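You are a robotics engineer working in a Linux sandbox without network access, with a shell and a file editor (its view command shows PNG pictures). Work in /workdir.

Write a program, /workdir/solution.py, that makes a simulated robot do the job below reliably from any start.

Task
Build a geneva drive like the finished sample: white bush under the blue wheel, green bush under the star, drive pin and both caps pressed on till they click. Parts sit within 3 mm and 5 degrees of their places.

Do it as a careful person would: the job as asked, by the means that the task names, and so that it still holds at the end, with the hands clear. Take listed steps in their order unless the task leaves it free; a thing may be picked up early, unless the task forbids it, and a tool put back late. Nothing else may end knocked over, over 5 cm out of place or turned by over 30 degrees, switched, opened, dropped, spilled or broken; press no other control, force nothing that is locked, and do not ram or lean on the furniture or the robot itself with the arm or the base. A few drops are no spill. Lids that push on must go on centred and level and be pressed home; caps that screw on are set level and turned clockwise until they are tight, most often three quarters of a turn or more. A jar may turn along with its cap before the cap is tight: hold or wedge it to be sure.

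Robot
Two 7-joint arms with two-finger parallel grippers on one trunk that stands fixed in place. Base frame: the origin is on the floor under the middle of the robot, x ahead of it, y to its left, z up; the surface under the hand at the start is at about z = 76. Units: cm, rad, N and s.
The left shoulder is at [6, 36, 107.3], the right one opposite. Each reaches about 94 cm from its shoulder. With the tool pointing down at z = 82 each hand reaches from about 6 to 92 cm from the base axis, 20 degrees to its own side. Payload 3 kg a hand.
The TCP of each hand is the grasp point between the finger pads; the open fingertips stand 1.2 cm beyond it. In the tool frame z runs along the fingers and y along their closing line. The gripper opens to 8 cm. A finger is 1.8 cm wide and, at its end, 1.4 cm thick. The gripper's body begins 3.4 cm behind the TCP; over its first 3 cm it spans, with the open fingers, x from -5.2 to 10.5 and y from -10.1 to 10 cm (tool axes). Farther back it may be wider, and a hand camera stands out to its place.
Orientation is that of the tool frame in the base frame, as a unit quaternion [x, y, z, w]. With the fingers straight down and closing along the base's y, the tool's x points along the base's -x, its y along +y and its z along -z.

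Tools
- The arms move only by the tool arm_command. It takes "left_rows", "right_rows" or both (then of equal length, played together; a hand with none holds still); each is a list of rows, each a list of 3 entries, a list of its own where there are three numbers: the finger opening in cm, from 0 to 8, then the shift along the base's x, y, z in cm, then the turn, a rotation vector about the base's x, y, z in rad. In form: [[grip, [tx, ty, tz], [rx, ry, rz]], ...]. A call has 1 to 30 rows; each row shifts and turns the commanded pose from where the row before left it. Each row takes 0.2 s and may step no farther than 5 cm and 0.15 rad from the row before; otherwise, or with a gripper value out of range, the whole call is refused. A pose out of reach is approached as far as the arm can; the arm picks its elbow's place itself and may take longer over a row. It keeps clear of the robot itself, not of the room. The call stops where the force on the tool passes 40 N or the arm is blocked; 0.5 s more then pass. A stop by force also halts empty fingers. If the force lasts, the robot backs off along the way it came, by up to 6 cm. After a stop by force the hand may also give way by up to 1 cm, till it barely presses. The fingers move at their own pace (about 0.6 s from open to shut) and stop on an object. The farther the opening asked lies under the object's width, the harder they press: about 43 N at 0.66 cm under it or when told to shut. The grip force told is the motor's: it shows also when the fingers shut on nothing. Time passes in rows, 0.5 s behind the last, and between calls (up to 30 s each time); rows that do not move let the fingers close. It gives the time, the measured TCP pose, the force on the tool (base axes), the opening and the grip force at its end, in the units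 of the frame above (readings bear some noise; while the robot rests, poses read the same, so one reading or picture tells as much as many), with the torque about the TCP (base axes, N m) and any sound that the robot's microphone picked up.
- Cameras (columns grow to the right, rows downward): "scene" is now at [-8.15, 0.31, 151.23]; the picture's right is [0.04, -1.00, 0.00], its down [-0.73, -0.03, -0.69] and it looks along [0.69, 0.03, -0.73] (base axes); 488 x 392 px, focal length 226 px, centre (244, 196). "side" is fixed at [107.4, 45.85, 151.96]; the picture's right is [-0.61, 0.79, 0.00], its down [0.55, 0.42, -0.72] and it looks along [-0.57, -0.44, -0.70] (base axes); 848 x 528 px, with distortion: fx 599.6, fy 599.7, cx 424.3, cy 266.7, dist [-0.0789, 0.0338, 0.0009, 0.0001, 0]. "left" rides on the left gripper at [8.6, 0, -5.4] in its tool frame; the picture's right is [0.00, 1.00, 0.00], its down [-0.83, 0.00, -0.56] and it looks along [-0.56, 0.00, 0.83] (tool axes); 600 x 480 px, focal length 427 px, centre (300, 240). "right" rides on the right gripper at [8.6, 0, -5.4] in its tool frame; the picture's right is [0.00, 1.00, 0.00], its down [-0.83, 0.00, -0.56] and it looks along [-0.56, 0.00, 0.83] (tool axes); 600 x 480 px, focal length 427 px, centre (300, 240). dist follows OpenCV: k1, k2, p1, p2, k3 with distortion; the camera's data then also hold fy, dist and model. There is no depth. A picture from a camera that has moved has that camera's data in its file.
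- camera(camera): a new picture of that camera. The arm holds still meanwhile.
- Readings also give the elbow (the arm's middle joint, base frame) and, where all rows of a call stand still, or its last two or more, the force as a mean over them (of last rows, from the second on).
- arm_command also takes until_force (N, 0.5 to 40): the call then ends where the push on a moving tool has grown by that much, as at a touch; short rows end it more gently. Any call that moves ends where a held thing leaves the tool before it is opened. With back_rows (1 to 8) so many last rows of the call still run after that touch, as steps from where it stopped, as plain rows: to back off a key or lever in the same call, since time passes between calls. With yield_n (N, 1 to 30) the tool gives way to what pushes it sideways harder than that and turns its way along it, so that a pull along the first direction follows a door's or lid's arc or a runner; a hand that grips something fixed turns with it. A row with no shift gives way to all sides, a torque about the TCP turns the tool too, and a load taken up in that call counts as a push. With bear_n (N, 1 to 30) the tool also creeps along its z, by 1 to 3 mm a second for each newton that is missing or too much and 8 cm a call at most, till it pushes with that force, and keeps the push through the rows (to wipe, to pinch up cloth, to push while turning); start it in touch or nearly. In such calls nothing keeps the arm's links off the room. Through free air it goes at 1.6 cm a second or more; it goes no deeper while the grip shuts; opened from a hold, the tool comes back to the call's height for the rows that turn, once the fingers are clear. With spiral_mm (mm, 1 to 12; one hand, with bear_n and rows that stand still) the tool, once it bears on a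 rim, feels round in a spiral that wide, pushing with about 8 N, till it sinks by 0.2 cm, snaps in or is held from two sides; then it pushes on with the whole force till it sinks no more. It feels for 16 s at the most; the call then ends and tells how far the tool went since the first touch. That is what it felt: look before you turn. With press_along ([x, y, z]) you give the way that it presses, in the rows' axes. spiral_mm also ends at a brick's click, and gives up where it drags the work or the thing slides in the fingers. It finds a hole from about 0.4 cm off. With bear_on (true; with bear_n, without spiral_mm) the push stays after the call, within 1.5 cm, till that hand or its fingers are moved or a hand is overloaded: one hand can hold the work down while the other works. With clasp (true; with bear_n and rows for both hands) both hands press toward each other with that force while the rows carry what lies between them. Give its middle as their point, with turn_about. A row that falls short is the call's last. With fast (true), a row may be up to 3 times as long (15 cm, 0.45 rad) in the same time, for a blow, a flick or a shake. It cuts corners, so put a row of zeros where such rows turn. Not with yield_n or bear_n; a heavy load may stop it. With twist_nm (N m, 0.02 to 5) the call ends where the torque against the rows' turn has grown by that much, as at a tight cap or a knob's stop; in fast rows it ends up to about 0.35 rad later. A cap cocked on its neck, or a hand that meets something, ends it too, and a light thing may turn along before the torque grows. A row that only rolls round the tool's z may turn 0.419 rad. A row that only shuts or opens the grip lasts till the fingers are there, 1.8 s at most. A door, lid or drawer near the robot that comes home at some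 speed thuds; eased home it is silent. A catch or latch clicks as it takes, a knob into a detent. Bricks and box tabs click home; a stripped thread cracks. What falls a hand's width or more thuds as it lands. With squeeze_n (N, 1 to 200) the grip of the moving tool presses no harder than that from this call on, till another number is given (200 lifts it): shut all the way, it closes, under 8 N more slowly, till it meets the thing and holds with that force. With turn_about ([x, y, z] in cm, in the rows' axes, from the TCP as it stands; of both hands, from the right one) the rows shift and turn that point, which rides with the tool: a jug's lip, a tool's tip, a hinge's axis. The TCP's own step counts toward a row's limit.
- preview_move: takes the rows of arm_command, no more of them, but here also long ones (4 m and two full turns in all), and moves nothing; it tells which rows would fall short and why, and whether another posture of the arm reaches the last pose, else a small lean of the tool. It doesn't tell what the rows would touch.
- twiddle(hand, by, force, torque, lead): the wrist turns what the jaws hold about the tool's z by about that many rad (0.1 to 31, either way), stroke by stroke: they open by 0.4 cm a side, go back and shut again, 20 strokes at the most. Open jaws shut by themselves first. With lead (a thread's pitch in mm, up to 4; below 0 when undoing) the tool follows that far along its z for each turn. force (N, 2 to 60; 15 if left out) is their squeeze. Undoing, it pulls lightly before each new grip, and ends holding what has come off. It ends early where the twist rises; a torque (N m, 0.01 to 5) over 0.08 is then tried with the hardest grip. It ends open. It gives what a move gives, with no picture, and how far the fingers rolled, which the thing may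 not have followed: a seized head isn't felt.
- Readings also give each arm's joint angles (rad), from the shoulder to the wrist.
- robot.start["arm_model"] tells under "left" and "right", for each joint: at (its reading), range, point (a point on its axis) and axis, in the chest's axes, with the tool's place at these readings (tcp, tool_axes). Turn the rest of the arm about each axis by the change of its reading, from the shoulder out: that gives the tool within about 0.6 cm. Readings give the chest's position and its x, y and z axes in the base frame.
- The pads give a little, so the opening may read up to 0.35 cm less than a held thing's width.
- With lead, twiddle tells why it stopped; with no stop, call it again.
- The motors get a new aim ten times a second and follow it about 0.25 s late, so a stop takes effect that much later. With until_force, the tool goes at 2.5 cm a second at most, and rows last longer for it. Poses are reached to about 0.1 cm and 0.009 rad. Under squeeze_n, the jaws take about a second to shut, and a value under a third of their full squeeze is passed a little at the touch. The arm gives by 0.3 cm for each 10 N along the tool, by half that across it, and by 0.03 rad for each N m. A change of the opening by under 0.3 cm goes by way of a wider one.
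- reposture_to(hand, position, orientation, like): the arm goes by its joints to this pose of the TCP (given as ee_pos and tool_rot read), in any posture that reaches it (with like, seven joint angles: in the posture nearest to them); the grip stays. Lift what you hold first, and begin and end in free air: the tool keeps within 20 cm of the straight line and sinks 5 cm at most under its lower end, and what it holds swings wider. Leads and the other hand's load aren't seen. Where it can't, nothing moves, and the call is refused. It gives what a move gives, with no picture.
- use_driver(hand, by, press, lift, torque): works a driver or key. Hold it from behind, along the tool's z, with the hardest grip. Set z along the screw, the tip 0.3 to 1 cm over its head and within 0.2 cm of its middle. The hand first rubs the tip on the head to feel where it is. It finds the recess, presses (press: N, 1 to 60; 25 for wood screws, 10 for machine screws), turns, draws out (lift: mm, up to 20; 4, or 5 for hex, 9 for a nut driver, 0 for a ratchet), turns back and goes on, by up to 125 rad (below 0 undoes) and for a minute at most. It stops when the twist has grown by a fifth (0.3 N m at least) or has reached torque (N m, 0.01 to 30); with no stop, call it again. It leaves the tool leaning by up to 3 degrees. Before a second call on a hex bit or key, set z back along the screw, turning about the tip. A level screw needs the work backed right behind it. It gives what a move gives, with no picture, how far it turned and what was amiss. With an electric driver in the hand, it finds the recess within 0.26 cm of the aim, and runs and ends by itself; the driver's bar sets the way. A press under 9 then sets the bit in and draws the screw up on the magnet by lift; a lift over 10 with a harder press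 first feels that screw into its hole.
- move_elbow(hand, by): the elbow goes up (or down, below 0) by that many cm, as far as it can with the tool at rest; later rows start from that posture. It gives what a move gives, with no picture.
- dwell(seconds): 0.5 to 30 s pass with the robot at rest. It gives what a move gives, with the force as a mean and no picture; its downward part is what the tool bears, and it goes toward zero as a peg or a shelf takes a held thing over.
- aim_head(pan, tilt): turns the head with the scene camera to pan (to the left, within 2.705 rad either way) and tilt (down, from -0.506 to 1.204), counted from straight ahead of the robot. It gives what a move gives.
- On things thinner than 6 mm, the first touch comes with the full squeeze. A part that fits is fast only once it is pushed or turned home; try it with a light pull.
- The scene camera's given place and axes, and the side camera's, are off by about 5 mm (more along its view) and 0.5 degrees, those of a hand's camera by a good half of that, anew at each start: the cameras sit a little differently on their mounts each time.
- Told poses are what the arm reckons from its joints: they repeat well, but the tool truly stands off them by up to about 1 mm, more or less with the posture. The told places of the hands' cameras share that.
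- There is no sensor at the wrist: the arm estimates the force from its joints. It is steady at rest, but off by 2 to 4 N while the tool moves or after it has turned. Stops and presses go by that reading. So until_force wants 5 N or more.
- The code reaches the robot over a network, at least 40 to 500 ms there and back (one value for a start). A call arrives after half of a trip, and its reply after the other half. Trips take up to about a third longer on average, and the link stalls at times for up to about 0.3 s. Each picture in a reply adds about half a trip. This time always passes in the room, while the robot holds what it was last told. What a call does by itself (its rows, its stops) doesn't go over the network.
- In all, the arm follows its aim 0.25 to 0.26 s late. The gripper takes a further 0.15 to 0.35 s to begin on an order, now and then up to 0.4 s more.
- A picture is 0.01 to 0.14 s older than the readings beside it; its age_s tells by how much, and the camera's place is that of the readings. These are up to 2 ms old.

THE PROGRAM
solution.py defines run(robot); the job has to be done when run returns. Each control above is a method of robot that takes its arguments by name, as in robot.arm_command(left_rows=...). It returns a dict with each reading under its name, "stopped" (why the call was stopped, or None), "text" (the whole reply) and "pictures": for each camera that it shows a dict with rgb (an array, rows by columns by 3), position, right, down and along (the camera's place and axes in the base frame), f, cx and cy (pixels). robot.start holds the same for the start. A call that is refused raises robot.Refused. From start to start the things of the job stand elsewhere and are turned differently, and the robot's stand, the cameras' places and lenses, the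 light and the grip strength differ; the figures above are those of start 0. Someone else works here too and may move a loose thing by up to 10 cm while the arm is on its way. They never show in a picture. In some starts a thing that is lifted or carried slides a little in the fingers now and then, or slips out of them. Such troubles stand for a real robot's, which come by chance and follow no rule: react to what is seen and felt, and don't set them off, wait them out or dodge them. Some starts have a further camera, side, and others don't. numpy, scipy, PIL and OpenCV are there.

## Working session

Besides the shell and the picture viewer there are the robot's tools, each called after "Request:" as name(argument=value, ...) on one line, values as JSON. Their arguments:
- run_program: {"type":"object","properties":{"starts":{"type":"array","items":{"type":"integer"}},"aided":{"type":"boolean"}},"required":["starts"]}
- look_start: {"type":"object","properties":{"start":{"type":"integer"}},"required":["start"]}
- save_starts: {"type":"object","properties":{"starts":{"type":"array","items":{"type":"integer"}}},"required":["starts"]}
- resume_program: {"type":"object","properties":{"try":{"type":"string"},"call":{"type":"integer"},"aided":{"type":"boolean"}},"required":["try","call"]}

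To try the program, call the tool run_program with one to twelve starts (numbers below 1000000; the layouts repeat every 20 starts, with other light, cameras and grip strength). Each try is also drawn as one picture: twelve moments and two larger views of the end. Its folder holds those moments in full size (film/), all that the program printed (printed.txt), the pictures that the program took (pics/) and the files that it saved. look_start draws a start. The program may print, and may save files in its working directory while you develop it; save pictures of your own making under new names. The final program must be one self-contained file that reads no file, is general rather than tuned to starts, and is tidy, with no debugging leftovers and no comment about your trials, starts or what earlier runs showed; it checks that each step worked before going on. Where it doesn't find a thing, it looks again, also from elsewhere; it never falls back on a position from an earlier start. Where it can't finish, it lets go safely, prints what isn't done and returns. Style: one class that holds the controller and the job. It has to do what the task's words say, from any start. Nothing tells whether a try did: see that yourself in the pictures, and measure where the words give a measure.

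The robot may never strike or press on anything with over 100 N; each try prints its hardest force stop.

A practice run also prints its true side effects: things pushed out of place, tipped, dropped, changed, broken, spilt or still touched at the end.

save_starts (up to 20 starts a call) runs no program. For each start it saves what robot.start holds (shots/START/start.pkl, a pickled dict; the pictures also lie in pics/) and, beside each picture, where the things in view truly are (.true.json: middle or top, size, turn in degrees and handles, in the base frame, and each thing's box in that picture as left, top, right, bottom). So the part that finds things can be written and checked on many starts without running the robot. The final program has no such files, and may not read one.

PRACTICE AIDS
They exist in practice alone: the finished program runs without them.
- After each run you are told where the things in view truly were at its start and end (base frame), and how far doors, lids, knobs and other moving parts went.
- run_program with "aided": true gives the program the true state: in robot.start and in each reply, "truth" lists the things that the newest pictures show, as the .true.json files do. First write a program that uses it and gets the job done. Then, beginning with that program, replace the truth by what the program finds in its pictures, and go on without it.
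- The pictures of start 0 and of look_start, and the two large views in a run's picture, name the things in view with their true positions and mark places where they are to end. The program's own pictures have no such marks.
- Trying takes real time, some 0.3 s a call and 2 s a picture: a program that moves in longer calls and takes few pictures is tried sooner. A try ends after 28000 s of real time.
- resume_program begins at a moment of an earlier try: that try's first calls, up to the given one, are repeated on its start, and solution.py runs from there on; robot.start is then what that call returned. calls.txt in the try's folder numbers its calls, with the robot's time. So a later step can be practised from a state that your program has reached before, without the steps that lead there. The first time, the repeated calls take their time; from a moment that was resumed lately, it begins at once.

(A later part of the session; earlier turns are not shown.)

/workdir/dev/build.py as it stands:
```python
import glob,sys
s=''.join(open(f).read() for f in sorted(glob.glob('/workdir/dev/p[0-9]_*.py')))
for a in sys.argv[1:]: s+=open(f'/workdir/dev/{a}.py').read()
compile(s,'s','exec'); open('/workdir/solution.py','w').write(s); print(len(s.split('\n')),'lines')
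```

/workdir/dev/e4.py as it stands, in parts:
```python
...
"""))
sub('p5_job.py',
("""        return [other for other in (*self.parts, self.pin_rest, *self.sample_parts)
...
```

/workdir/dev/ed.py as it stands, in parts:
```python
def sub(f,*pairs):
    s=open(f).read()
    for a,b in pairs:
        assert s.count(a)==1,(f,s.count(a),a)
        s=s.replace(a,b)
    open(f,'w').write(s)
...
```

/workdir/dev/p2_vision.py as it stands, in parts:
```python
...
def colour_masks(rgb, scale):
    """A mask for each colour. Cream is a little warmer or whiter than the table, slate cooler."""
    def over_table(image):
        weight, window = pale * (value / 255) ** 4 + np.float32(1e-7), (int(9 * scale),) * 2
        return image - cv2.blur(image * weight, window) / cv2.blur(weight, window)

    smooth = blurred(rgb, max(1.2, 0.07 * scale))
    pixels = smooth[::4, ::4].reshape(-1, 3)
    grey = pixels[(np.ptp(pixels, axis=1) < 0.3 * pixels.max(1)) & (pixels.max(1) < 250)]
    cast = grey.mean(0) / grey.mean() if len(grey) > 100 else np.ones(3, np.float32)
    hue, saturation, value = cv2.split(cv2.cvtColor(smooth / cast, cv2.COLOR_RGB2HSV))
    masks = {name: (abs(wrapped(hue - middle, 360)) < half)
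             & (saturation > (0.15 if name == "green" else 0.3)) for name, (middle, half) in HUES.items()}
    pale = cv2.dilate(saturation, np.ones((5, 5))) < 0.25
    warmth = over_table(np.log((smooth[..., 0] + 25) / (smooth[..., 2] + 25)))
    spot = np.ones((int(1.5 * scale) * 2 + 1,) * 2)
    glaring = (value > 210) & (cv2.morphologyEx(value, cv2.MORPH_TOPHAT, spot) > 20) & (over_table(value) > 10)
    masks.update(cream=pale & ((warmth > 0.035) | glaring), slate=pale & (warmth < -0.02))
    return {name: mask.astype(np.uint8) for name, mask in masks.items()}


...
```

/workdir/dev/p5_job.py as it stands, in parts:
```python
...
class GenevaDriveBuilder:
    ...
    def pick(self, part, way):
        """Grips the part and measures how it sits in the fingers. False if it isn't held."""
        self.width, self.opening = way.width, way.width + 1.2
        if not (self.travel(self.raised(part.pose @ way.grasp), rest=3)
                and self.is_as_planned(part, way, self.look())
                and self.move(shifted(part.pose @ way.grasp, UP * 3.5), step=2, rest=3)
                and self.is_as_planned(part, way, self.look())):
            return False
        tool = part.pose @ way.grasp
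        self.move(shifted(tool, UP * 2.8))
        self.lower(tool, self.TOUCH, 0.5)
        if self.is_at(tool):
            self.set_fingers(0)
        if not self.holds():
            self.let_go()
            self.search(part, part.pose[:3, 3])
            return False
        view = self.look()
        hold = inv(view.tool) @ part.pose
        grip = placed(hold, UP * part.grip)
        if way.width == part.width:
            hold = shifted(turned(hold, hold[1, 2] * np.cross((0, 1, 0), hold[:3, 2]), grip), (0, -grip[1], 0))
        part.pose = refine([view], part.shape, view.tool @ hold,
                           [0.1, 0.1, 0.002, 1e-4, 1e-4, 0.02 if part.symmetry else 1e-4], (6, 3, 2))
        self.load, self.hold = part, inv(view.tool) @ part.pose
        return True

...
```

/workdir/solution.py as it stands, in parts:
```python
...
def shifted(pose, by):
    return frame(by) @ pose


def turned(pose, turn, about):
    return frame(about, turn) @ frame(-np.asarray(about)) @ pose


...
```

```bash
cd /workdir/dev; cat p3_finding.py p4_planning.py; cat harness.py; cat short.sh; cat ed.py
```

```text
# ----------------------------------------------------------------------------------- finding
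# A likeness over RECOGNISED tells a thing anywhere, one over CONFIRMED where it is known to be.

RECOGNISED, CONFIRMED = 0.5, 0.35
ANYHOW = (1, 1, 1, 0.3, 0.3, 0.3)


def best_of(marked):
    return max(marked, key=lambda pair: pair[0])


def find_board(view, near, reach, built):
    """The pose of a board within reach of near, with both wheels on it or not; else None."""
    cell = 0.4
    steps = np.arange(-110, 111) * cell
    points = np.dstack([*np.meshgrid(steps, steps), np.zeros((len(steps),) * 2)]) + near
    pixels, seen = pixels_of(view, points), in_sight(view, points)
    field = edge_field(blurred(sample(view.tone, pixels), 0.8), 0.02)[0] * seen[..., None]
    orange, blue = (cv2.blur(sample(view.masks[colour], pixels).astype(np.float32), (31, 31))
                    for colour in ("orange", "blue"))
    allowed = (orange > 0.1) & (blue > 0.01) if built else orange < 0.1
    allowed &= norm(points - near, axis=2) < reach

    def best_at(yaw):
        stencil = np.zeros((81, 81, 2), np.float32)
        turn = frame(turn=UP * yaw)[:2, :2].T
        for layer in BOARD_TOP:
            column, row = np.round(layer.xy @ turn / cell + 40).astype(int).T
            x, y = (layer.outward @ turn).T
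            stencil[row, column] = np.c_[x * x - y * y, 2 * x * y]
        merit = allowed * sum(cv2.filter2D(field[..., i], -1, stencil[..., i]) for i in (0, 1))
        return merit.max(), frame(points.reshape(-1, 3)[merit.argmax()], UP * yaw)

    def label_brightness(pose):
        x, y = np.meshgrid(np.arange(-8, -6, 0.2), np.arange(-9, 9, 0.2))
        tone = sample(view.tone, pixels_of(view, placed(pose, np.dstack([x, y, 0 * x])))).mean(2)
        on_label = (LABEL(x, y) < 0).any(1)
        return (tone[on_label].mean(0) - tone[~on_label].mean(0)).max()

    def refined(pose):
        pose = refine([view], BOARD_TOP, pose, [1, 1, 0.1, 1e-4, 1e-4, 0.05], (4, 3, 2))
        edges = trace(view, BOARD_TOP, pose)
        return edge_mark(view, edges)[0] * edges.share if edges.share > 0.6 else 0, pose

    rough = best_of(best_at(yaw) for yaw in np.arange(120) * TURN / 120)[1]
    rough = max(rough, rough @ frame(turn=UP * TURN / 2), key=label_brightness)
    mark, pose = best_of(refined(rough @ frame((x, y, 0))) for x, y in product((0, -0.6, 0.6), repeat=2))
    return pose if mark > (0.5 if built else 0.6) and label_brightness(pose) > 0.1 else None


def patches(view, item):
    """The middles of the patches of the thing's colour and about its size, the largest first."""
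    brush = cv2.getStructuringElement(cv2.MORPH_ELLIPSE, (int(0.2 * view.scale) * 2 + 1,) * 2)
    mask = cv2.morphologyEx(view.masks[item.colour], cv2.MORPH_OPEN, brush)
    _, _, stats, middles = cv2.connectedComponentsWithStats(mask)
    sizes = stats[1:, cv2.CC_STAT_AREA] / (item.radius * view.scale) ** 2
    return [middles[1 + i] for i in np.argsort(-sizes)
            if 0.3 < sizes[i] < 14 and in_sight(view, eye_of(view) + 20 * ray_of(view, middles[1 + i]))]


def likeness(views, item, pose, others=()):
    """How well the edges and colours bear out that the thing has this pose (0 to 1)."""
    marks = []
    for view in views:
        edges = trace(view, item.shape, pose, others)
        inner = placed(pose, item.inner)
        inner = inner[in_sight(view, inner, others)]
        if edges.share > 0.3 and len(inner):
            coloured = sample(view.masks[item.colour], pixels_of(view, inner)[None]).mean()
            marks.append(edge_mark(view, edges)[0] * min(1, 0.4 + 2 * coloured))
    return sum(marks) / max(len(marks), min(len(views), 2))


def likeliest(views, item, poses, others=()):
    """The one of the poses whose edges the views show best."""
    def mark(pose):
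        traces = [(view, trace(view, item.shape, pose, others)) for view in views]
        return sum(edge_mark(view, edges)[0] for view, edges in traces if len(edges.own) > 10)
    return max(poses, key=mark)


def flipped(item, pose):
    return pose @ frame(UP * item.height, (TURN / 2, 0, 0))


def slid_to_fit(view, item, pose, reach):
    """The best edge mark within reach of the pose on its level, and the pose that has it."""
    edges = trace(view, item.shape, pose)
    if edges.share < 0.3:
        return 0.0, pose
    steps = np.arange(-reach, reach + 0.01, 0.1) * view.scale
    shifts = np.array(list(product(steps, steps)))
    marks = edge_mark(view, edges, shifts)
    middle = placed(pose, item.middle)
    found = point_at(view, pixels_of(view, middle) + shifts[marks.argmax()], middle[2])
    return marks.max(), shifted(pose, found - middle)


def spun_to_fit(view, item, pose, step, reach):
    """The best pose within reach among the turns of a wheel about its own axis."""
    turns = spun(pose, np.arange(0, item.symmetry, step))
    return best_of(slid_to_fit(view, item, each, reach) for each in turns)[1]


def find_standing(view, item, level, others=()):
    """The poses in which such a thing is seen to stand upright on this level."""
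    spread = [0.5, 0.5, 0.01, 1e-4, 1e-4, 0.1 if item.symmetry else 1e-4]
    guesses = [frame(point_at(view, pixel, level + item.middle[2]) - item.middle)
               for pixel in patches(view, item)[:12]]
    if item.pose is not None:
        guesses.insert(0, frame([*item.pose[:2, 3], level]))
    found = []
    for pose in guesses:
        if any(norm(pose[:2, 3] - known[:2, 3]) < 1.5 * item.radius for known in found):
            continue
        if item.symmetry:
            pose = spun_to_fit(view, item, pose, item.symmetry / 10, 1.5)
            pose = spun_to_fit(view, item, refine([view], item.shape, pose, spread, (4, 2)), 0.06, 0.1)
        else:
            pose = slid_to_fit(view, item, pose, 0.9)[1]
        pose = refine([view], item.shape, pose, spread, (3, 2, 2), others)
        if likeness([view], item, pose, others) > RECOGNISED:
            found.append(pose)
    return found


def crossing(views, points):
    """The point nearest to the lines of sight, one from each view to its point."""
    rays = [unit(point - eye_of(view)) for view, point in zip(views, points)]
    across = [1.001 * np.eye(3) - np.outer(ray, ray) for ray in rays]
    return np.linalg.solve(sum(across), sum(weight @ point for weight, point in zip(across, points)))


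def small_part_guesses(views, item, middle):
    """The likeliest poses near middle of a round part that may be any way up."""
    def slid(pose):
        marks, poses = zip(*(slid_to_fit(view, item, pose, 0.6) for view in views))
        centre = crossing(views, [placed(each, item.middle) for each in poses])
        return sum(marks), shifted(pose, centre - placed(pose, item.middle))

    def leading(poses, count):
        return [pose for _, pose in sorted(map(slid, poses), key=lambda pair: -pair[0])[:count]]

    turns = [tilt * np.array([np.cos(way), np.sin(way), 0]) for tilt in np.linspace(0, np.pi, 9)
             for way in np.linspace(0, TURN, max(1, round(16 * np.sin(tilt))), endpoint=False)]
    coarse = leading([frame(middle, turn) @ frame(-item.middle) for turn in turns], 4)
    return leading([pose @ turned(np.eye(4), (x, y, 0), item.middle)
                    for pose in coarse for x, y in product((-0.13, 0, 0.13), repeat=2)], 8)


def wheel_guesses(views, item, middle):
    """Poses near middle in which a wheel's plate covers its colour: the best of ever finer draws."""
    plate, random = item.shape[0], np.random.default_rng(0)
    probes = np.array([np.c_[plate.xy + out * plate.outward, np.zeros(len(plate.xy))][::3]
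                       for out in (-0.4, 0.5)])
    guesses = []
    for lean in (0.05, 0.25, 0.5):
        mean, spread = np.r_[middle, 0, 0, 0], np.diag(np.square([1.5, 1.5, 2, lean, lean, 0.5]))
        for blur in np.geomspace(1.0, 0.15, 14):
            draws = random.multivariate_normal(mean, spread, 400)
            turns = (Rotation.from_rotvec(draws[:, 3:] * [1, 1, 0])
                     * Rotation.from_rotvec(draws[:, 3:] * UP))
            points = np.einsum("dij,spj->sdpi", turns.as_matrix(), probes) + draws[:, None, :3]
            inside, outside = sum(np.array([sample(cloud, side) for side in pixels_of(view, points)])
                                  for view in views
                                  for cloud in [blurred(view.masks[item.colour], blur * view.scale)])
            best = np.argsort((outside - inside).sum(1))[:40]
            mean, spread = draws[best].mean(0), 0.8 * np.cov(draws[best].T) + 0.3 * spread
        pose = frame(draws[best[0], :3], turns[best[0]].as_rotvec()) @ frame(-item.middle)
        pose = refine(views, [plate], pose, ANYHOW, (8, 5, 3))
        guesses.append(likeliest(views, item, spun(pose, np.arange(0, item.symmetry, 0.08))))
    return guesses


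def right_way_round(views, item, pose):
    """Of a bush's two like poses the more upright, and of a cap's the one that has its dark bore."""
    def bore_darkness(each):
        ring = np.array([frame(turn=UP * angle)[:3, 0] for angle in np.arange(12) * TURN / 12])
        rings = placed(each, [0.65 * ring, 0.2 * ring])
        return sum(np.subtract(*sample(view.tone, pixels_of(view, rings)).mean((1, 2))) - 0.05
                   for view in views if unit(eye_of(view) - each[:3, 3]) @ each[:3, 2] < -0.25)

    if item.shape is SHAFT_CAP:
        return max((pose, flipped(item, pose)), key=bore_darkness)
    return flipped(item, pose) if len(item.shape) == 1 and pose[2, 2] < 0 else pose


def settled(item, pose, levels):
    """The pose made exact where the thing all but stands or lies, or all but rests on a level."""
    off = wrapped(tilt_of(pose), TURN / 4)
    if abs(off) * max(item.radius, item.height / 2) < 0.1:
        pose = turned(pose, off * unit(np.cross(pose[:3, 2], UP)), placed(pose, item.middle))
    gap = min(levels - placed(pose, item.hull)[:, 2].min(), key=abs)
    return shifted(pose, UP * gap) if abs(gap) < 0.2 else pose


def find_fallen(views, item, table, others):
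    """The pose of a thing that may lie anyhow and on anything, from views round it; else None."""
    clouds = [blurred(view.masks[item.colour], 0.5 * min(item.radius, 2) * view.scale) for view in views]
    middles = []
    for view in views:
        for pixel in patches(view, item)[:6]:
            line = np.array([point_at(view, pixel, table + height) for height in np.arange(0.4, 8, 0.2)])
            agreement = sum(sample(cloud, pixels_of(each, line)[None])[0] * in_sight(each, line)
                            for cloud, each in zip(clouds, views))
            middles.append((agreement.max(), line[agreement > 0.97 * agreement.max() - 1e-6].mean(0)))

    tried = [placed(other.pose, other.middle) for other in others if other.shape is item.shape]
    found = [(RECOGNISED, None)]
    for agreement, middle in sorted(middles, key=lambda pair: -pair[0]):
        if agreement < 0.8 or any(norm(middle - old) < 1.2 * item.radius for old in tried):
            continue
        tried.append(middle)
        for pose in (wheel_guesses if item.symmetry else small_part_guesses)(views, item, middle):
            pose = refine(views, item.shape, pose, ANYHOW, (5, 3, 2, 2), others, item.middle)
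            found.append((likeness(views, item, pose, others), pose))
        if best_of(found)[0] > 0.7:
            break
    pose = best_of(found)[1]
    if pose is None:
        return None
    pose = refine(views, item.shape, right_way_round(views, item, pose), ANYHOW, (2, 2), others, item.middle)
    return settled(item, pose, table + np.array([0, BOARD_THICKNESS + 0.05]))


# ---------------------------------------------------------------------------------- planning
# A solid is (pose, half sizes, radius, bottom, top): a rectangle, grown by radius and drawn up.

SIDE = {"left": 1, "right": -1}
DOWN = frame(turn=(0, np.pi, 0))
STRETCH = 70.6
IMPOSSIBLE = 100.0


def shoulder_of(hand):
    return np.array([6, 36 * SIDE[hand], 107.3])


def bearing(hand, point):
    x, y, _ = point - shoulder_of(hand)
    return np.arctan2(y, x)


def posture(hand, tool):
    """The wrist's place, its distance from the shoulder, and the angles of its last two joints."""
    along = tool[:3, 2]
    knuckle = tool[:3, 3] - 20.7 * along - shoulder_of(hand)
    outward = unit(knuckle - (knuckle @ along) * along)
    wrist = knuckle - 8.8 * outward
    stretch = norm(wrist)
    forearm = np.arccos(min(1, (39.3 ** 2 + stretch ** 2 - 32.7 ** 2) / (2 * 39.3 * stretch))) + 0.21
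    roll = SIDE[hand] * np.arctan2(np.cross(outward, tool[:3, 0]) @ along, -outward @ tool[:3, 0])
    return Record(wrist=shoulder_of(hand) + wrist, stretch=stretch, roll=wrapped(roll + TURN / 8),
                  bend=np.arctan2(wrist @ outward, wrist @ along) - forearm)


def block(*spans, spacing=1.0):
    """Points on the faces of a box."""
    steps = [np.linspace(low, high, int(np.ceil((high - low) / spacing)) + 1) for low, high in spans]
    points = np.array(list(product(*steps)))
    return points[((points == points.min(0)) | (points == points.max(0))).any(1)]


HAND_BODY = np.vstack([block((-2.1, 2.1), (-10.2, 10.2), (-6, -3.4)),
                       block((-3.1, 3.1), (-10.3, 10.3), (-11, -7), spacing=2),
                       block((-5.3, -2), (-1.9, 1.9), (-7.5, -3.4)),
                       block((6.6, 10.6), (-2.2, 2.2), (-7.5, -3.4)),
                       block((-4.5, 4.5), (-4.5, 4.5), (-26, -13), spacing=3)])
FINGER = np.vstack([block((-0.9, 0.9), (0, 1.4), (-0.7, 1.2), spacing=0.5),
                    block((-1.05, 1.05), (0.6, 2.6), (-3.4, -2))])


def hand_points(opening):
    finger = FINGER + [0, opening / 2, 0]
    return np.vstack([HAND_BODY, finger, finger * [1, -1, 1]])


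def solids_of(item):
    return [(item.pose, (0, 0), layer.radius, *layer.heights[[0, -1]]) for layer in item.shape]


def gaps_to(solids, points):
    """The least distance of the points from each solid."""
    gaps = []
    for pose, half, radius, bottom, top in solids:
        local = (points - pose[:3, 3]) @ pose[:3, :3]
        out = np.hypot(*np.maximum(abs(local[:, :2]) - half, 0).T) - radius
        gaps.append(np.maximum(out, np.maximum(local[:, 2] - top, bottom - local[:, 2])).min())
    return np.array(gaps)


def effort(hand, tool, opening, solids):
    """How awkward a tool pose is for the arm and how cramped; IMPOSSIBLE if it can't be taken."""
    arm, lean = posture(hand, tool), tilt_of(tool @ DOWN)
    if lean > 1.2 or not 28 < arm.stretch < STRETCH or abs(arm.roll) > 2.5 or not -0.35 < arm.bend < 2.8:
        return IMPOSSIBLE
    gaps = gaps_to(solids, np.vstack([placed(tool, hand_points(opening)), arm.wrist - 7.5 * UP]))
    if gaps.min() < 0.1:
        return IMPOSSIBLE
    return (3 * (np.maximum(0, 1 - gaps) ** 2).sum() + 2 * lean + 0.3 * max(0, arm.stretch - 67)
            + 0.1 * abs(arm.roll - 0.5) + 2 * max(0, 0.3 - arm.bend))


def deepest(part, grasp, poses, margin):
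    """The grasp pushed on till the fingertips are margin above what is under them at these poses."""
    beyond = 1.2
    for pose in poses:
        if tilt_of(pose) < 1.0:
            upward, room = UP, part.grip - part.ledge
        else:
            upward = pose[2, :3]
            room = ((grasp[:3, 3] - part.hull) @ upward).max()
        across, _, along = abs(upward @ grasp[:3, :3])
        beyond = min(beyond, (room - margin - 0.9 * across) / max(along, 0.01))
    return grasp @ frame(UP * (beyond - 1.2)) if beyond > -0.15 else None


def grasp_families(part, pose, by_ends):
    """The tool's poses on the part, each to be spun about the part's axis."""
    if by_ends:
        return [frame(UP * part.height / 2, (TURN / 4, 0, 0)) @ frame((aside, 0, 0), UP * roll)
                for aside in (0, 0.45, -0.45) for roll in (0, TURN / 2)]
    count = 4 if part.symmetry or tilt_of(pose) < 0.02 else 30
    return [frame(UP * part.grip, (0, 0.1 * lean, 0)) @ DOWN for lean in range(-count, count + 1)]


def transfers(part, pose, goal, drops, solids, margin=0.2, by_ends=False):
    """Ways to carry the part from pose to goal, or to a turn of goal that looks the same."""
    steps = np.arange(36) * TURN / 36
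    spins = spun(np.eye(4), np.arctan2(pose[2, 1], pose[2, 0]) + steps)
    ends = spun(goal, np.arange(0, TURN - 0.01, part.symmetry) if part.symmetry else steps)
    rests = [pose, goal] if tilt_of(goal) < 0.1 else [pose]
    width = part.height if by_ends else part.width
    ways = []
    for family in grasp_families(part, pose, by_ends):
        grasps = [deepest(part, spin @ family, rests, margin) for spin in spins
                  if (pose @ spin @ family)[2, 2] < -0.35]
        for hand in SIDE:
            picks = sorted(((effort(hand, pose @ grasp, width + 1.2, solids), grasp)
                            for grasp in grasps if grasp is not None), key=lambda pair: pair[0])
            options = [
                Record(hand=hand, grasp=grasp, width=width, goal=end, drop=drop,
                       cost=cost + drop + effort(hand, shifted(end, UP * drop) @ grasp, width + 0.7, solids))
                for cost, grasp in (picks if part.symmetry else picks[:1]) if cost < IMPOSSIBLE
                for end, drop in product(ends, drops)]
            ways += easiest(options)[:1]
    return easiest(ways)


def easiest(ways):
    return sorted((way for way in ways if way.cost < IMPOSSIBLE), key=lambda way: way.cost)


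def resting(part, spot, turn):
    """The part's pose after this turn from upright, with its lowest point level with spot."""
    pose = frame(spot, turn) @ frame(-part.middle)
    return shifted(pose, UP * (spot[2] - placed(pose, part.hull)[:, 2].min()))


def sweep(hand, start, end):
    """Poses from start to end, turning the way round that the wrist allows."""
    def state(tool):
        pose = tool @ DOWN
        middle = bearing(hand, tool[:3, 3]) - SIDE[hand] * TURN / 8
        return np.r_[tool[:3, 3], turn_between(levelled(pose), pose), middle + wrapped(yaw_of(pose) - middle)]

    first, last = state(start), state(end)
    count = int(max(norm((last - first)[:3]) / 2.4, norm((last - first)[3:]) / 0.13)) + 2
    return [frame(now[:3], now[3:6]) @ frame(turn=UP * now[6]) @ DOWN
            for now in np.linspace(first, last, count)]


def viewpoint(hand, target, distance, yaw, pitch):
    """The tool pose from which the hand's camera sees target, drawn in to where the arm reaches."""
    tool = frame(target, UP * yaw) @ frame(turn=(0, pitch, 0)) @ DOWN
    tool = tool @ frame(distance * np.array([0.56, 0, -0.83]) - [8.6, 0, -5.4])
    inward = -frame(turn=UP * bearing(hand, target))[:3, 0]
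    for _ in range(60):
        if posture(hand, tool).stretch > STRETCH:
            tool = shifted(tool, 0.5 * inward)
    return tool


# ================= dev harness =================
import pickle, time, traceback, functools
np.set_printoptions(precision=2, suppress=True, linewidth=200)
LOG = open('log.txt', 'w'); JL = open('joints.txt', 'w')
TN = {'white bush':'short bush','blue wheel':'drive wheel','green bush':'long bush','star':'star wheel','drive pin':'drive pin',"wheel's cap":'shaft cap',"star's cap":'shaft cap','pin rest':'pin rest'}
def log(*a): print(*a, file=LOG, flush=True)
def ps(p): return 'None' if p is None else '%s t%.0f y%.1f' % (p[:3,3], np.degrees(tilt_of(p)), np.degrees(yaw_of(p)))
_lk = likeness; LAST = []
def likeness(*a, **k):
    r = _lk(*a, **k); LAST.append(round(float(r), 2)); return r
_cal = calibrate
def calibrate(v, b):
    r = _cal(v, b); log('cal', ps(r[0]), round(r[1], 2), v[0].mount[:3, 3]); return r
class Spy:
    def __init__(s, robot): s.r = robot; s.start = robot.start; s.Refused = robot.Refused; s.truth = robot.start.get('truth'); s.n = 0
    def __getattr__(s, name):
        def call(**k):
            s.n += 1; r = getattr(s.r, name)(**k)
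            if name == 'camera': s.truth = r.get('truth'); s.pic = r['pictures'][k['camera']]
            elif name == 'arm_command':
                h = 'left' if 'left_rows' in k else 'right'; o = {a: b for a, b in k.items() if 'rows' not in a}
                if r['stopped'] or r.get('heard') or 'bear_n' in o or (o and VERBOSE):
                    log('    #%d' % s.n, r['t'], o, r[h + '_ee_pos'], 'F', r[h + '_ft_force'], 'w', r[h + '_gripper_width'], r.get('heard') or '', (r['stopped'] or '')[11:75])
                if 'spiral_mm' in o: log('     ', [l for l in r['text'].split('\n') if not l.startswith(('left', 'right', 'chest', 'head', 't:', 'truth'))][:2])
            elif name == 'preview_move': 'short' in r['text'] and log('    preview #%d' % s.n, r['text'][:5], r['text'][r['text'].find('('):][:150].replace(' (1 is at the shoulder)', ''))
            if name == 'reposture_to': log('    REPOSTURE #%d' % s.n, k['hand'], np.array(k['position']), r[k['hand'] + '_joint angles'], r['stopped'])
            if name == 'move_elbow': print('elbow', r['stopped'], file=JL)
            if name in ('arm_command', 'reposture_to', 'move_elbow'): print(s.n, *[np.array(r[h + n]) for h in ('left', 'right') for n in ('_ee_pos', '_joint angles')], file=JL, flush=True)
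            return r
        return call
VERBOSE = False
class Dev(GenevaDriveBuilder):
    def look(s):
        v = super().look(); d = dict(s.robot.pic); import sys
        d.update(rgb=cv2.imencode('.png', d['rgb'])[1], truth=s.robot.truth, hand=s.hand, tool=v.tool, mount=v.mount.copy(), opening=v.opening, table=s.table,
                 board=s.board, hold=s.hold, poses=[p.pose for p in s.parts])
        f = sys._getframe(1)
        while f.f_code.co_name.startswith(('look', '<', 'wrap')): f = f.f_back
        pickle.dump(d, open('shot_%03d_%s.pkl' % (s.robot.n, f.f_code.co_name), 'wb'))
        return v
    def err(s, part, pose):
        T = [x for x in s.robot.truth or [] if x['name'] == TN[part.name]]
        if pose is None or not T: return ps(pose) + (' TRUE %s' % [(x['centre'], x['tilt']) for x in T] if T else '')
        c = placed(pose, UP * (part.height / 2)); x = min(T, key=lambda x: norm(c - x['centre']))
        return ps(pose) + ' err %s tt%s' % (c - x['centre'], x['tilt']) + (' yerr %.1f' % np.degrees(wrapped(yaw_of(pose) - np.radians(x['yaw'] + (30 if part.symmetry < 2 else 0)), part.symmetry)) if part.symmetry else '')
def spy(name, after):
    base = getattr(GenevaDriveBuilder, name, None)
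    def wrap(s, *a, **k):
        r = base(s, *a, **k); log(' #%d t%.0f %s' % (s.robot.n, s.reading['t'], s.hand[0]), name, r if isinstance(r, (bool, np.bool_)) else round(r, 2) if isinstance(r, float) else '', after(s, r, *a), 'L', LAST[-2:]); LAST.clear(); return r
    if base: setattr(Dev, name, wrap)
spy('survey', lambda s, r: 'sample ' + ps(s.sample) + ''.join('\n   ' + p.name + ' ' + ps(p.pose) for p in (*s.parts, s.pin_rest)))
spy('pick', lambda s, r, p, w: s.err(p, s.tool() @ s.hold if r else p.pose) + (' hold %s w %.2f f %.0f' % (placed(s.hold, UP * p.grip), s.read('gripper_width'), s.read('gripper_force')) if r else ''))
spy('check_hold', lambda s, r, p, *a: s.err(p, s.tool() @ s.hold) + ' hold %s' % placed(s.hold, UP * p.grip))
spy('insert', lambda s, r, p, seat, *a: 'off %s' % ((s.tool() @ s.hold - seat)[:3, 3]))
spy('measure_wheel', lambda s, r, *a: s.err(s.parts[1], s.parts[1].pose))
spy('find_on_seat', lambda s, r, p, *a: s.err(p, p.pose) + ' off %s' % ((p.pose - s.seat_of(p))[:3, 3]))
for _n in ('search', 'set_down', 'push_home'): spy(_n, lambda s, r, p, *a: s.err(p, p.pose))
for _n in ('way_to_seat', 'way_to_table'): spy(_n, lambda s, w, p, *a: p.name + ' cpu%.0f ' % time.process_time() + ('NONE' if w is None else '%s %.1f leans %.2f %.2f goal t%.0f drop %s w%.1f' % (w.hand[0], w.cost, tilt_of((a[0] if a else p.pose) @ w.grasp @ DOWN), tilt_of(w.goal @ w.grasp @ DOWN), np.degrees(tilt_of(w.goal)), w.drop, w.width)))
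spy('turn_crank', lambda s, r, *a: ps(s.wheel.pose))
spy('follow_board', lambda s, r: ps(s.board))
spy('inspect', lambda s, r: s.err(s.wheel, s.wheel.pose))
def run(robot):
    try: Dev(Spy(robot)).run(); log('cpu', time.process_time())
    except Exception: log(traceback.format_exc()); print(traceback.format_exc()[-600:])
#!/bin/bash
# condensed log: from a DROP/trouble to the next good seat
grep -v -E "^cal|^   [a-z]|turn_crank|inspect|set_down|insert True|check_hold True" $1/log.txt | sed -e 's/  */ /g; s/row [0-9]* ([a-z]* hand): the force on the tool changed.*//; s/{.until_force.: \([0-9.]*\)}/uf\1/' | awk '/DROP|search|False|push_home|Trace|left the tool|REPOS|spiral/{p=1} p{ if ($1=="preview") {n++; if(n>1) next} else n=0; print} /find_on_seat 0/{p=0}' | cut -c1-${2:-140}
def sub(f,*pairs):
    s=open(f).read()
    for a,b in pairs:
        assert s.count(a)==1,(f,s.count(a),a)
        s=s.replace(a,b)
    open(f,'w').write(s)
def between(f,a,b,new):
    s=open(f).read(); i=s.index(a); j=s.index(b,i); open(f,'w').write(s[:i]+new+s[j:])
```

```bash
cd /workdir/dev; python - <<'E'
from ed import sub
sub('p2_vision.py',("""    spot = np.ones((int(1.5 * scale) * 2 + 1,) * 2)
    glaring = (value > 210) & (cv2.morphologyEx(value, cv2.MORPH_TOPHAT, spot) > 20) & (over_table(value) > 10)
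""","""    over_surround = cv2.morphologyEx(value, cv2.MORPH_TOPHAT, np.ones((int(1.5 * scale) * 2 + 1,) * 2))
    glaring = (value > 210) & (over_surround > 20) & (over_table(value) > 10)
"""))
sub('p5_job.py',("""            hold = shifted(turned(hold, hold[1, 2] * np.cross((0, 1, 0), hold[:3, 2]), grip), (0, -grip[1], 0))
""","""            squaring = hold[1, 2] * np.cross((0, 1, 0), hold[:3, 2])
            hold = shifted(turned(hold, squaring, grip), (0, -grip[1], 0))
"""))
E
awk 'length>110 {print FILENAME": "FNR": "length}' p[1-5]*.py; python build.py harness; python -m pyflakes ../solution.py 2>&1 | head; ls /workdir/runs | tail -5
```

```text
1498 lines
python3.13: No module named pyflakes
017_start44
017_start46
017_start49
017_start51
017_start53
```

Request:
run_program(starts=[200,201,202,203,204,205,206,207,208,209])

```text
start 200: the program ran to its end; ended at 389 s after 211 calls; force stops 0; side effects: none; picture: runs/018_start200/film.png
truly, at the start (base frame, cm): short bush middle [55.0, 12.2, 76.5], turned 91.0 degrees; long bush middle [55.0, 17.6, 77.0], turned -112.0 degrees; drive wheel middle [56.4, -10.9, 77.5], turned -16.0 degrees; star wheel middle [74.5, -9.7, 77.0], turned -72.0 degrees; drive pin middle [63.2, 34.9, 78.2], turned 129.0 degrees; shaft cap middle [48.3, 7.6, 76.7], turned -61.0 degrees; shaft cap middle [66.8, 33.1, 76.7], turned -2.0 degrees; geneva drive board middle [70.0, 12.0, 79.5], turned -90.0 degrees; finished geneva sample middle [70.5, 52.0, 79.8], turned -90.0 degrees; pin rest middle [76.0, 32.0, 76.7], turned -90.0 degrees
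truly, at the end (base frame, cm): short bush middle [70.9, 16.5, 78.6], turned 101.0 degrees; long bush middle [70.9, 9.5, 79.1], turned -152.0 degrees; drive wheel middle [70.9, 16.5, 80.5], turned 91.0 degrees; star wheel middle [70.9, 9.5, 81.0], turned -30.0 degrees; drive pin middle [70.8, 20.0, 81.4], turned 99.0 degrees; shaft cap middle [70.9, 16.5, 82.9], turned -71.0 degrees; shaft cap middle [70.9, 9.5, 82.9], turned 7.0 degrees; finished geneva sample middle [70.5, 52.0, 79.8], turned -90.0 degrees

start 201: the program ran to its end; ended at 329 s after 218 calls; force stops 0; side effects: none; picture: runs/018_start201/film.png
truly, at the start (base frame, cm): short bush middle [48.3, 30.8, 76.5], turned -175.0 degrees; long bush middle [45.9, 10.7, 77.0], turned 31.0 degrees; drive wheel middle [45.1, -16.3, 77.5], turned 174.0 degrees; star wheel middle [70.2, -20.9, 77.0], turned 87.0 degrees; drive pin middle [49.3, 25.5, 78.2], turned -64.0 degrees; shaft cap middle [54.0, 21.7, 76.7], turned 1.0 degrees; shaft cap middle [45.7, 2.4, 76.7], turned -114.0 degrees; finished geneva sample middle [60.5, 42.0, 79.8], turned -90.0 degrees; geneva drive board middle [60.0, 2.0, 79.5], turned -90.0 degrees; pin rest middle [66.0, 22.0, 76.7], turned -90.0 degrees; model carrier middle [82.1, 5.2, 80.5], turned -91.0 degrees; brake model middle [86.6, 53.2, 87.2], turned -90.0 degrees
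truly, at the end (base frame, cm): short bush middle [60.9, 6.5, 78.6], turned 147.0 degrees; long bush middle [60.9, -0.5, 79.1], turned 31.0 degrees; drive wheel middle [60.9, 6.5, 80.5], turned 90.0 degrees; star wheel middle [60.9, -0.5, 81.0], turned 150.0 degrees; drive pin middle [60.9, 10.0, 81.4], turned -84.0 degrees; shaft cap middle [60.9, -0.5, 82.9], turned -19.0 degrees; shaft cap middle [60.9, 6.5, 82.9], turned -114.0 degrees; finished geneva sample middle [60.5, 42.0, 79.8], turned -90.0 degrees; pin rest middle [66.0, 22.0, 76.7], turned -90.0 degrees; brake lever middle [81.0, 33.6, 90.0], turned to 0.0 degrees (shut 0.0, open -35.0)
truly, parts that move: brake lever turns from 0 (shut) to -35 (open) degrees: 0 at the start, 0 to 0 on the way, 0 at the end

start 202: the program ran to its end; ended at 344 s after 215 calls; force stops 0; side effects: none; picture: runs/018_start202/film.png
truly, at the start (base frame, cm): short bush middle [52.0, 1.9, 76.5], turned 149.0 degrees; long bush middle [45.9, 0.8, 77.0], turned 76.0 degrees; drive wheel middle [53.4, -20.1, 77.5], turned 34.0 degrees; star wheel middle [67.6, -16.4, 77.0], turned 91.0 degrees; drive pin middle [57.0, 22.8, 78.2], turned -93.0 degrees; shaft cap middle [52.0, 7.4, 76.7], turned -15.0 degrees; shaft cap middle [68.8, 16.6, 76.7], turned -11.0 degrees; finished geneva sample middle [65.5, 42.0, 79.8], turned -90.0 degrees; pin rest middle [71.0, 22.0, 76.7], turned -90.0 degrees; geneva drive board middle [65.0, 2.0, 79.5], turned -90.0 degrees; model carrier middle [87.1, 5.2, 80.5], turned -91.0 degrees; model railcar middle [102.2, -26.8, 80.2], turned -93.0 degrees
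truly, at the end (base frame, cm): short bush middle [65.9, 6.5, 78.6], turned 160.0 degrees; long bush middle [65.8, -0.4, 79.1], turned 87.0 degrees; drive wheel middle [65.8, 6.5, 80.5], turned 92.0 degrees; star wheel middle [65.8, -0.5, 81.0], turned 90.0 degrees; drive pin middle [65.7, 10.0, 81.4], turned -112.0 degrees; shaft cap middle [65.8, 6.5, 82.9], turned -15.0 degrees; shaft cap middle [65.8, -0.5, 82.9], turned 19.0 degrees; finished geneva sample middle [65.5, 42.0, 79.8], turned -90.0 degrees

start 203: the program ran to its end; ended at 340 s after 207 calls; force stops 0; side effects: none; picture: runs/018_start203/film.png
truly, at the start (base frame, cm): short bush middle [57.0, 21.7, 76.5], turned 163.0 degrees; long bush middle [44.4, 0.5, 77.0], turned -128.0 degrees; drive wheel middle [44.3, -19.5, 77.5], turned 99.0 degrees; star wheel middle [64.3, -28.9, 77.0], turned 171.0 degrees; drive pin middle [42.8, 15.3, 78.2], turned 170.0 degrees; shaft cap middle [67.9, 11.1, 76.7], turned 76.0 degrees; shaft cap middle [42.4, 7.0, 76.7], turned 171.0 degrees; geneva drive board middle [60.0, -3.0, 79.5], turned -90.0 degrees; brake lever middle [81.0, 28.6, 90.0], turned to 0.0 degrees (shut 0.0, open -35.0); finished geneva sample middle [60.5, 37.0, 79.8], turned -90.0 degrees; pin rest middle [66.0, 17.0, 76.7], turned -90.0 degrees; model carrier middle [82.1, 0.2, 80.5], turned -91.0 degrees
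truly, at the end (base frame, cm): short bush middle [60.9, 1.4, 78.6], turned 82.0 degrees; long bush middle [60.8, -5.6, 79.1], turned -139.0 degrees; drive wheel middle [60.8, 1.4, 80.5], turned 89.0 degrees; star wheel middle [60.8, -5.5, 81.0], turned -150.0 degrees; drive pin middle [60.9, 4.9, 81.4], turned 160.0 degrees; shaft cap middle [60.8, 1.5, 82.9], turned 26.0 degrees; shaft cap middle [60.8, -5.5, 82.9], turned 152.0 degrees; finished geneva sample middle [60.5, 37.0, 79.8], turned -90.0 degrees; brake lever middle [81.0, 28.6, 90.0], turned to 0.0 degrees (shut 0.0, open -35.0)
truly, parts that move: brake lever turns from 0 (shut) to -35 (open) degrees: 0 at the start, 0 to 0 on the way, 0 at the end

start 204: the program ran to its end; ended at 392 s after 213 calls; force stops 0; side effects: none; picture: runs/018_start204/film.png
truly, at the start (base frame, cm): short bush middle [60.8, 31.6, 76.5], turned -104.0 degrees; long bush middle [48.3, 20.9, 77.0], turned -169.0 degrees; drive wheel middle [46.7, -7.8, 77.5], turned -170.0 degrees; star wheel middle [62.6, -9.8, 77.0], turned -147.0 degrees; drive pin middle [48.8, 32.3, 78.2], turned 13.0 degrees; shaft cap middle [42.9, 6.6, 76.7], turned 121.0 degrees; shaft cap middle [47.0, 26.4, 76.7], turned -143.0 degrees; finished geneva sample middle [60.5, 52.0, 79.8], turned -90.0 degrees; pin rest middle [66.0, 32.0, 76.7], turned -90.0 degrees; geneva drive board middle [60.0, 12.0, 79.5], turned -90.0 degrees; model carrier middle [82.1, 15.2, 80.5], turned -91.0 degrees; model railcar middle [97.2, -16.8, 80.2], turned -93.0 degrees; printed hatch middle [95.8, 8.5, 78.4], turned -90.0 degrees; misprinted bracket middle [93.5, 13.9, 78.4], turned -90.0 degrees; hardboard base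 middle [92.5, 17.0, 76.9], turned -90.0 degrees
truly, at the end (base frame, cm): short bush middle [60.9, 16.5, 78.6], turned -114.0 degrees; long bush middle [60.8, 9.6, 79.1], turned -139.0 degrees; drive wheel middle [60.8, 16.5, 80.5], turned 90.0 degrees; star wheel middle [60.9, 9.5, 81.0], turned -150.0 degrees; drive pin middle [60.9, 20.0, 81.4], turned -18.0 degrees; shaft cap middle [60.9, 16.5, 82.9], turned 121.0 degrees; shaft cap middle [60.9, 9.5, 82.9], turned -162.0 degrees; finished geneva sample middle [60.5, 52.0, 79.8], turned -90.0 degrees; pin rest middle [66.0, 32.0, 76.7], turned -90.0 degrees; brake lever middle [81.0, 43.6, 90.0], turned to 0.0 degrees (shut 0.0, open -35.0)
truly, parts that move: hand wheel turns from 0 (shut) to 360 (open) degrees: -0 at the start, -0 to -0 on the way, -0 at the end; brake lever turns from 0 (shut) to -35 (open) degrees: 0 at the start, 0 to 0 on the way, 0 at the end

start 205: the program ran to its end; ended at 356 s after 203 calls; force stops 0; side effects: none; picture: runs/018_start205/film.png
truly, at the start (base frame, cm): short bush middle [60.2, 6.9, 76.5], turned 29.0 degrees; long bush middle [68.7, 13.3, 77.0], turned -106.0 degrees; drive wheel middle [53.9, -19.1, 77.5], turned -176.0 degrees; star wheel middle [73.9, -29.1, 77.0], turned 123.0 degrees; drive pin middle [52.2, 6.7, 78.2], turned -93.0 degrees; shaft cap middle [57.0, 19.3, 76.7], turned 60.0 degrees; shaft cap middle [56.1, 0.3, 76.7], turned 113.0 degrees; geneva drive board middle [70.0, -8.0, 79.5], turned -90.0 degrees; pin rest middle [76.0, 12.0, 76.7], turned -90.0 degrees; finished geneva sample middle [70.5, 32.0, 79.8], turned -90.0 degrees; brake lever middle [91.0, 23.6, 90.0], turned to 0.0 degrees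 (shut 0.0, open -35.0)
truly, at the end (base frame, cm): short bush middle [70.9, -3.4, 78.6], turned 19.0 degrees; long bush middle [70.8, -10.4, 79.1], turned -76.0 degrees; drive wheel middle [70.9, -3.4, 80.5], turned 90.0 degrees; star wheel middle [70.9, -10.4, 81.0], turned 150.0 degrees; drive pin middle [70.8, 0.1, 81.4], turned -103.0 degrees; shaft cap middle [70.9, -10.4, 82.9], turned 40.0 degrees; shaft cap middle [70.9, -3.4, 82.9], turned 123.0 degrees; finished geneva sample middle [70.5, 32.0, 79.8], turned -90.0 degrees
truly, parts that move: brake lever turns from 0 (shut) to -35 (open) degrees: 0 at the start, 0 to 0 on the way, 0 at the end

start 206: the program ran to its end; ended at 342 s after 211 calls; force stops 0; side effects: none; picture: runs/018_start206/film.png
truly, at the start (base frame, cm): short bush middle [50.5, 18.4, 76.5], turned 29.0 degrees; long bush middle [51.9, 8.9, 77.0], turned 28.0 degrees; drive wheel middle [52.7, 0.1, 77.5], turned 94.0 degrees; star wheel middle [77.4, -24.8, 77.0], turned 2.0 degrees; drive pin middle [59.9, 22.9, 78.2], turned -89.0 degrees; shaft cap middle [54.7, 13.6, 76.7], turned 101.0 degrees; shaft cap middle [70.7, 11.8, 76.7], turned -80.0 degrees; finished geneva sample middle [70.5, 37.0, 79.8], turned -90.0 degrees; geneva drive board middle [70.0, -3.0, 79.5], turned -90.0 degrees; pin rest middle [76.0, 17.0, 76.7], turned -90.0 degrees
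truly, at the end (base frame, cm): short bush middle [70.9, 1.6, 78.6], turned 1.0 degrees; long bush middle [70.9, -5.5, 79.1], turned 39.0 degrees; drive wheel middle [70.9, 1.5, 80.5], turned 90.0 degrees; star wheel middle [70.9, -5.5, 81.0], turned 30.0 degrees; drive pin middle [70.9, 5.0, 81.4], turned -109.0 degrees; shaft cap middle [70.9, -5.5, 82.9], turned 81.0 degrees; shaft cap middle [70.9, 1.5, 82.9], turned -80.0 degrees; finished geneva sample middle [70.5, 37.0, 79.8], turned -90.0 degrees
truly, parts that move: brake lever turns from 0 (shut) to -35 (open) degrees: 0 at the start, 0 to 0 on the way, 0 at the end

start 207: the program ran to its end; ended at 345 s after 206 calls; force stops 0; side effects: none; picture: runs/018_start207/film.png
truly, at the start (base frame, cm): short bush middle [45.0, -0.9, 76.5], turned -177.0 degrees; long bush middle [57.8, 14.8, 77.0], turned -24.0 degrees; drive wheel middle [49.5, -29.0, 77.5], turned 138.0 degrees; star wheel middle [70.9, -29.7, 77.0], turned -87.0 degrees; drive pin middle [52.9, 5.7, 78.2], turned -17.0 degrees; shaft cap middle [66.2, 11.7, 76.7], turned -77.0 degrees; shaft cap middle [50.8, -7.8, 76.7], turned 94.0 degrees; brake lever middle [86.0, 23.6, 90.0], turned to 0.0 degrees (shut 0.0, open -35.0); pin rest middle [71.0, 12.0, 76.7], turned -90.0 degrees; finished geneva sample middle [65.5, 32.0, 79.8], turned -90.0 degrees; geneva drive board middle [65.0, -8.0, 79.5], turned -90.0 degrees; model carrier middle [87.1, -4.8, 80.5], turned -91.0 degrees
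truly, at the end (base frame, cm): short bush middle [65.9, -3.5, 78.6], turned 163.0 degrees; long bush middle [65.9, -10.5, 79.1], turned -14.0 degrees; drive wheel middle [65.9, -3.5, 80.5], turned 90.0 degrees; star wheel middle [65.9, -10.5, 81.0], turned -90.0 degrees; drive pin middle [65.9, 0.0, 81.4], turned -17.0 degrees; shaft cap middle [65.9, -10.5, 82.9], turned -107.0 degrees; shaft cap middle [65.9, -3.5, 82.9], turned 95.0 degrees; finished geneva sample middle [65.5, 32.0, 79.8], turned -90.0 degrees
truly, parts that move: brake lever turns from 0 (shut) to -35 (open) degrees: 0 at the start, 0 to 0 on the way, 0 at the end

start 208: the program ran to its end; ended at 397 s after 257 calls; force stops 0; side effects: none; picture: runs/018_start208/film.png
truly, at the start (base frame, cm): short bush middle [46.4, 33.2, 76.5], turned 74.0 degrees; long bush middle [56.2, 37.2, 77.0], turned 29.0 degrees; drive wheel middle [38.3, -10.0, 77.5], turned 145.0 degrees; star wheel middle [56.9, -10.1, 77.0], turned -112.0 degrees; drive pin middle [59.6, 26.9, 78.2], turned 120.0 degrees; shaft cap middle [41.1, 1.3, 76.7], turned 136.0 degrees; shaft cap middle [48.4, 27.2, 76.7], turned -127.0 degrees; finished geneva sample middle [55.5, 52.0, 79.8], turned -90.0 degrees; brake lever middle [76.0, 43.6, 90.0], turned to 0.0 degrees (shut 0.0, open -35.0); pin rest middle [61.0, 32.0, 76.7], turned -90.0 degrees; geneva drive board middle [55.0, 12.0, 79.5], turned -90.0 degrees; hand wheel middle [89.8, 54.4, 96.7], turned to -0.0 degrees (shut 0.0, open 360.0); brake model middle [81.6, 63.2, 87.2], turned -90.0 degrees; model carrier middle [77.1, 15.2, 80.5], turned -91.0 degrees
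truly, at the end (base frame, cm): short bush middle [55.9, 16.5, 78.6], turned 55.0 degrees; long bush middle [55.9, 9.4, 79.1], turned -91.0 degrees; drive wheel middle [55.9, 16.4, 80.5], turned 91.0 degrees; star wheel middle [55.9, 9.5, 81.0], turned -90.0 degrees; drive pin middle [55.8, 19.9, 81.4], turned 110.0 degrees; shaft cap middle [55.9, 9.4, 82.9], turned 124.0 degrees; shaft cap middle [55.9, 16.4, 82.9], turned -147.0 degrees; finished geneva sample middle [55.5, 52.0, 79.8], turned -90.0 degrees; pin rest middle [61.0, 32.0, 76.7], turned -90.0 degrees; brake lever middle [76.0, 43.6, 90.0], turned to 0.0 degrees (shut 0.0, open -35.0); geneva drive board middle [55.1, 11.9, 79.5], turned -90.0 degrees
truly, parts that move: brake lever turns from 0 (shut) to -35 (open) degrees: 0 at the start, 0 to 0 on the way, 0 at the end; hand wheel turns from 0 (shut) to 360 (open) degrees: -0 at the start, -0 to -0 on the way, -0 at the end

start 209: the program ran to its end; ended at 377 s after 232 calls; force stops 0; side effects: none; picture: runs/018_start209/film.png
truly, at the start (base frame, cm): short bush middle [63.8, 6.2, 76.5], turned 6.0 degrees; long bush middle [64.6, 16.2, 77.0], turned -179.0 degrees; drive wheel middle [56.0, -28.6, 77.5], turned 92.0 degrees; star wheel middle [70.3, -30.3, 77.0], turned -73.0 degrees; drive pin middle [80.9, -3.1, 78.2], turned 162.0 degrees; shaft cap middle [56.7, -12.0, 76.7], turned -114.0 degrees; shaft cap middle [56.1, 12.9, 76.7], turned 50.0 degrees; brake lever middle [91.0, 23.6, 90.0], turned to 0.0 degrees (shut 0.0, open -35.0); finished geneva sample middle [70.5, 32.0, 79.8], turned -90.0 degrees; pin rest middle [76.0, 12.0, 76.7], turned -90.0 degrees; geneva drive board middle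 [70.0, -8.0, 79.5], turned -90.0 degrees; hand wheel middle [104.8, 34.4, 96.7], turned to -0.0 degrees (shut 0.0, open 360.0)
truly, at the end (base frame, cm): short bush middle [70.9, -3.4, 78.6], turned -27.0 degrees; long bush middle [70.8, -10.4, 79.1], turned -168.0 degrees; drive wheel middle [70.9, -3.4, 80.5], turned 92.0 degrees; star wheel middle [70.9, -10.4, 81.0], turned -30.0 degrees; drive pin middle [70.8, 0.0, 81.4], turned 101.0 degrees; shaft cap middle [70.9, -3.4, 82.9], turned -94.0 degrees; shaft cap middle [70.9, -10.4, 82.9], turned 28.0 degrees; finished geneva sample middle [70.5, 32.0, 79.8], turned -90.0 degrees
truly, parts that move: brake lever turns from 0 (shut) to -35 (open) degrees: 0 at the start, 0 to 0 on the way, 0 at the end; hand wheel turns from 0 (shut) to 360 (open) degrees: -0 at the start, -0 to -0 on the way, -0 at the end
```

```bash
cd /workdir/runs; for s in 200 201 202 203 204 205 206 207 208 209; do echo "== $s: clicks $(grep -c -E 'snap|click' 018_start$s/log.txt) printed: $(cat 018_start$s/printed.txt | head -3)"; bash ../dev/short.sh 018_start$s 130; done
```

```text
== 200: clicks 3 printed: 
 #77 t140 l pick False [ 56.49 -10.83 76.09] t0 y-15.7 L [0.12, 0.84]
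 #78 t140 l way_to_seat blue wheel cpu11 l 0.5 leans 0.00 0.00 goal t0 drop 0 w1.6 L []
 #87 t157 l pick True [ 56.56 -10.84 76.08] t0 y-15.4 hold [-0.02 0.01 0.79] w 1.54 f 37 L [0.06, 0.81]
 #96 t174 l find_on_seat 0.02 [70.81 16.57 79.2 ] t0 y90.8 off [-0. 0.01 0.05] L [0.79]
== 201: clicks 3 printed: 
 #60 t89 l pick False [44.88 37.82 76.12] t0 y-0.0 L [0.24, 0.77]
 #61 t89 l way_to_seat white bush cpu10 l 3.8 leans 0.10 0.10 goal t0 drop 0.6 w2.2 L []
 #70 t103 l pick True [44.85 37.94 76.12] t0 y0.1 hold [0.03 0. 0.91] w 2.09 f 44 L [0.0, 0.83]
 #76 111.2 uf11 [60.92, 6.39, 84.32] F [-0.1, -0.3, 0.3] w 2.09 
 #80 t117 l find_on_seat 0.03 [60.87 6.42 78.16] t0 y-0.2 off [ 0. 0.01 -0.01] L [0.9]
== 202: clicks 3 printed: 
 #78 t126 r pick False [ 53.42 -20.03 75.97] t0 y34.0 L [0.59, 0.88]
 #81 t133 l way_to_seat blue wheel cpu12 l 0.4 leans 0.00 0.00 goal t0 drop 0 w1.6 L []
 #91 t150 l pick True [ 53.36 -20. 75.96] t0 y34.4 hold [-0.02 -0. 0.85] w 1.51 f 28 L [0.12, 0.88]
 #100 t163 l find_on_seat 0.03 [65.82 6.55 79.09] t0 y90.3 off [ 0.01 -0. 0.06] L [0.85]
== 203: clicks 3 printed: 
== 204: clicks 3 printed: 
== 205: clicks 3 printed: 
== 206: clicks 3 printed: 
== 207: clicks 3 printed: 
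== 208: clicks 3 printed: 
 #85 123.0 {} [41.27, -5.38, 88.23] F [-1.6, 0.7, -1.1] w 0.0 row 7 (left hand): the held thing left the tool; the commanded p
 #102 t154 r search [38.16 -9.57 76.02] t0 y139.1 L [0.87, 0.87]
 #116 t182 r follow_board [55.02 11.98 78.02] t0 y-0.1 L []
 #120 t190 l way_to_seat blue wheel cpu18 l 0.5 leans 0.00 0.00 goal t0 drop 0 w1.6 L []
 #123 t198 l pick False [ 41.37 -15.21 76.01] t0 y137.8 L [0.11, 0.86]
 #124 t198 l way_to_seat blue wheel cpu20 l 0.5 leans 0.00 0.00 goal t0 drop 0 w1.6 L []
 #133 t210 l pick True [ 41.43 -15.16 76. ] t0 y137.7 hold [ 0.05 -0. 0.83] w 1.54 f 36 L [0.04, 0.85]
 #142 t224 l find_on_seat 0.05 [55.83 16.48 78.99] t0 y89.9 off [-0. 0.01 -0.08] L [0.87]
== 209: clicks 3 printed: 
```

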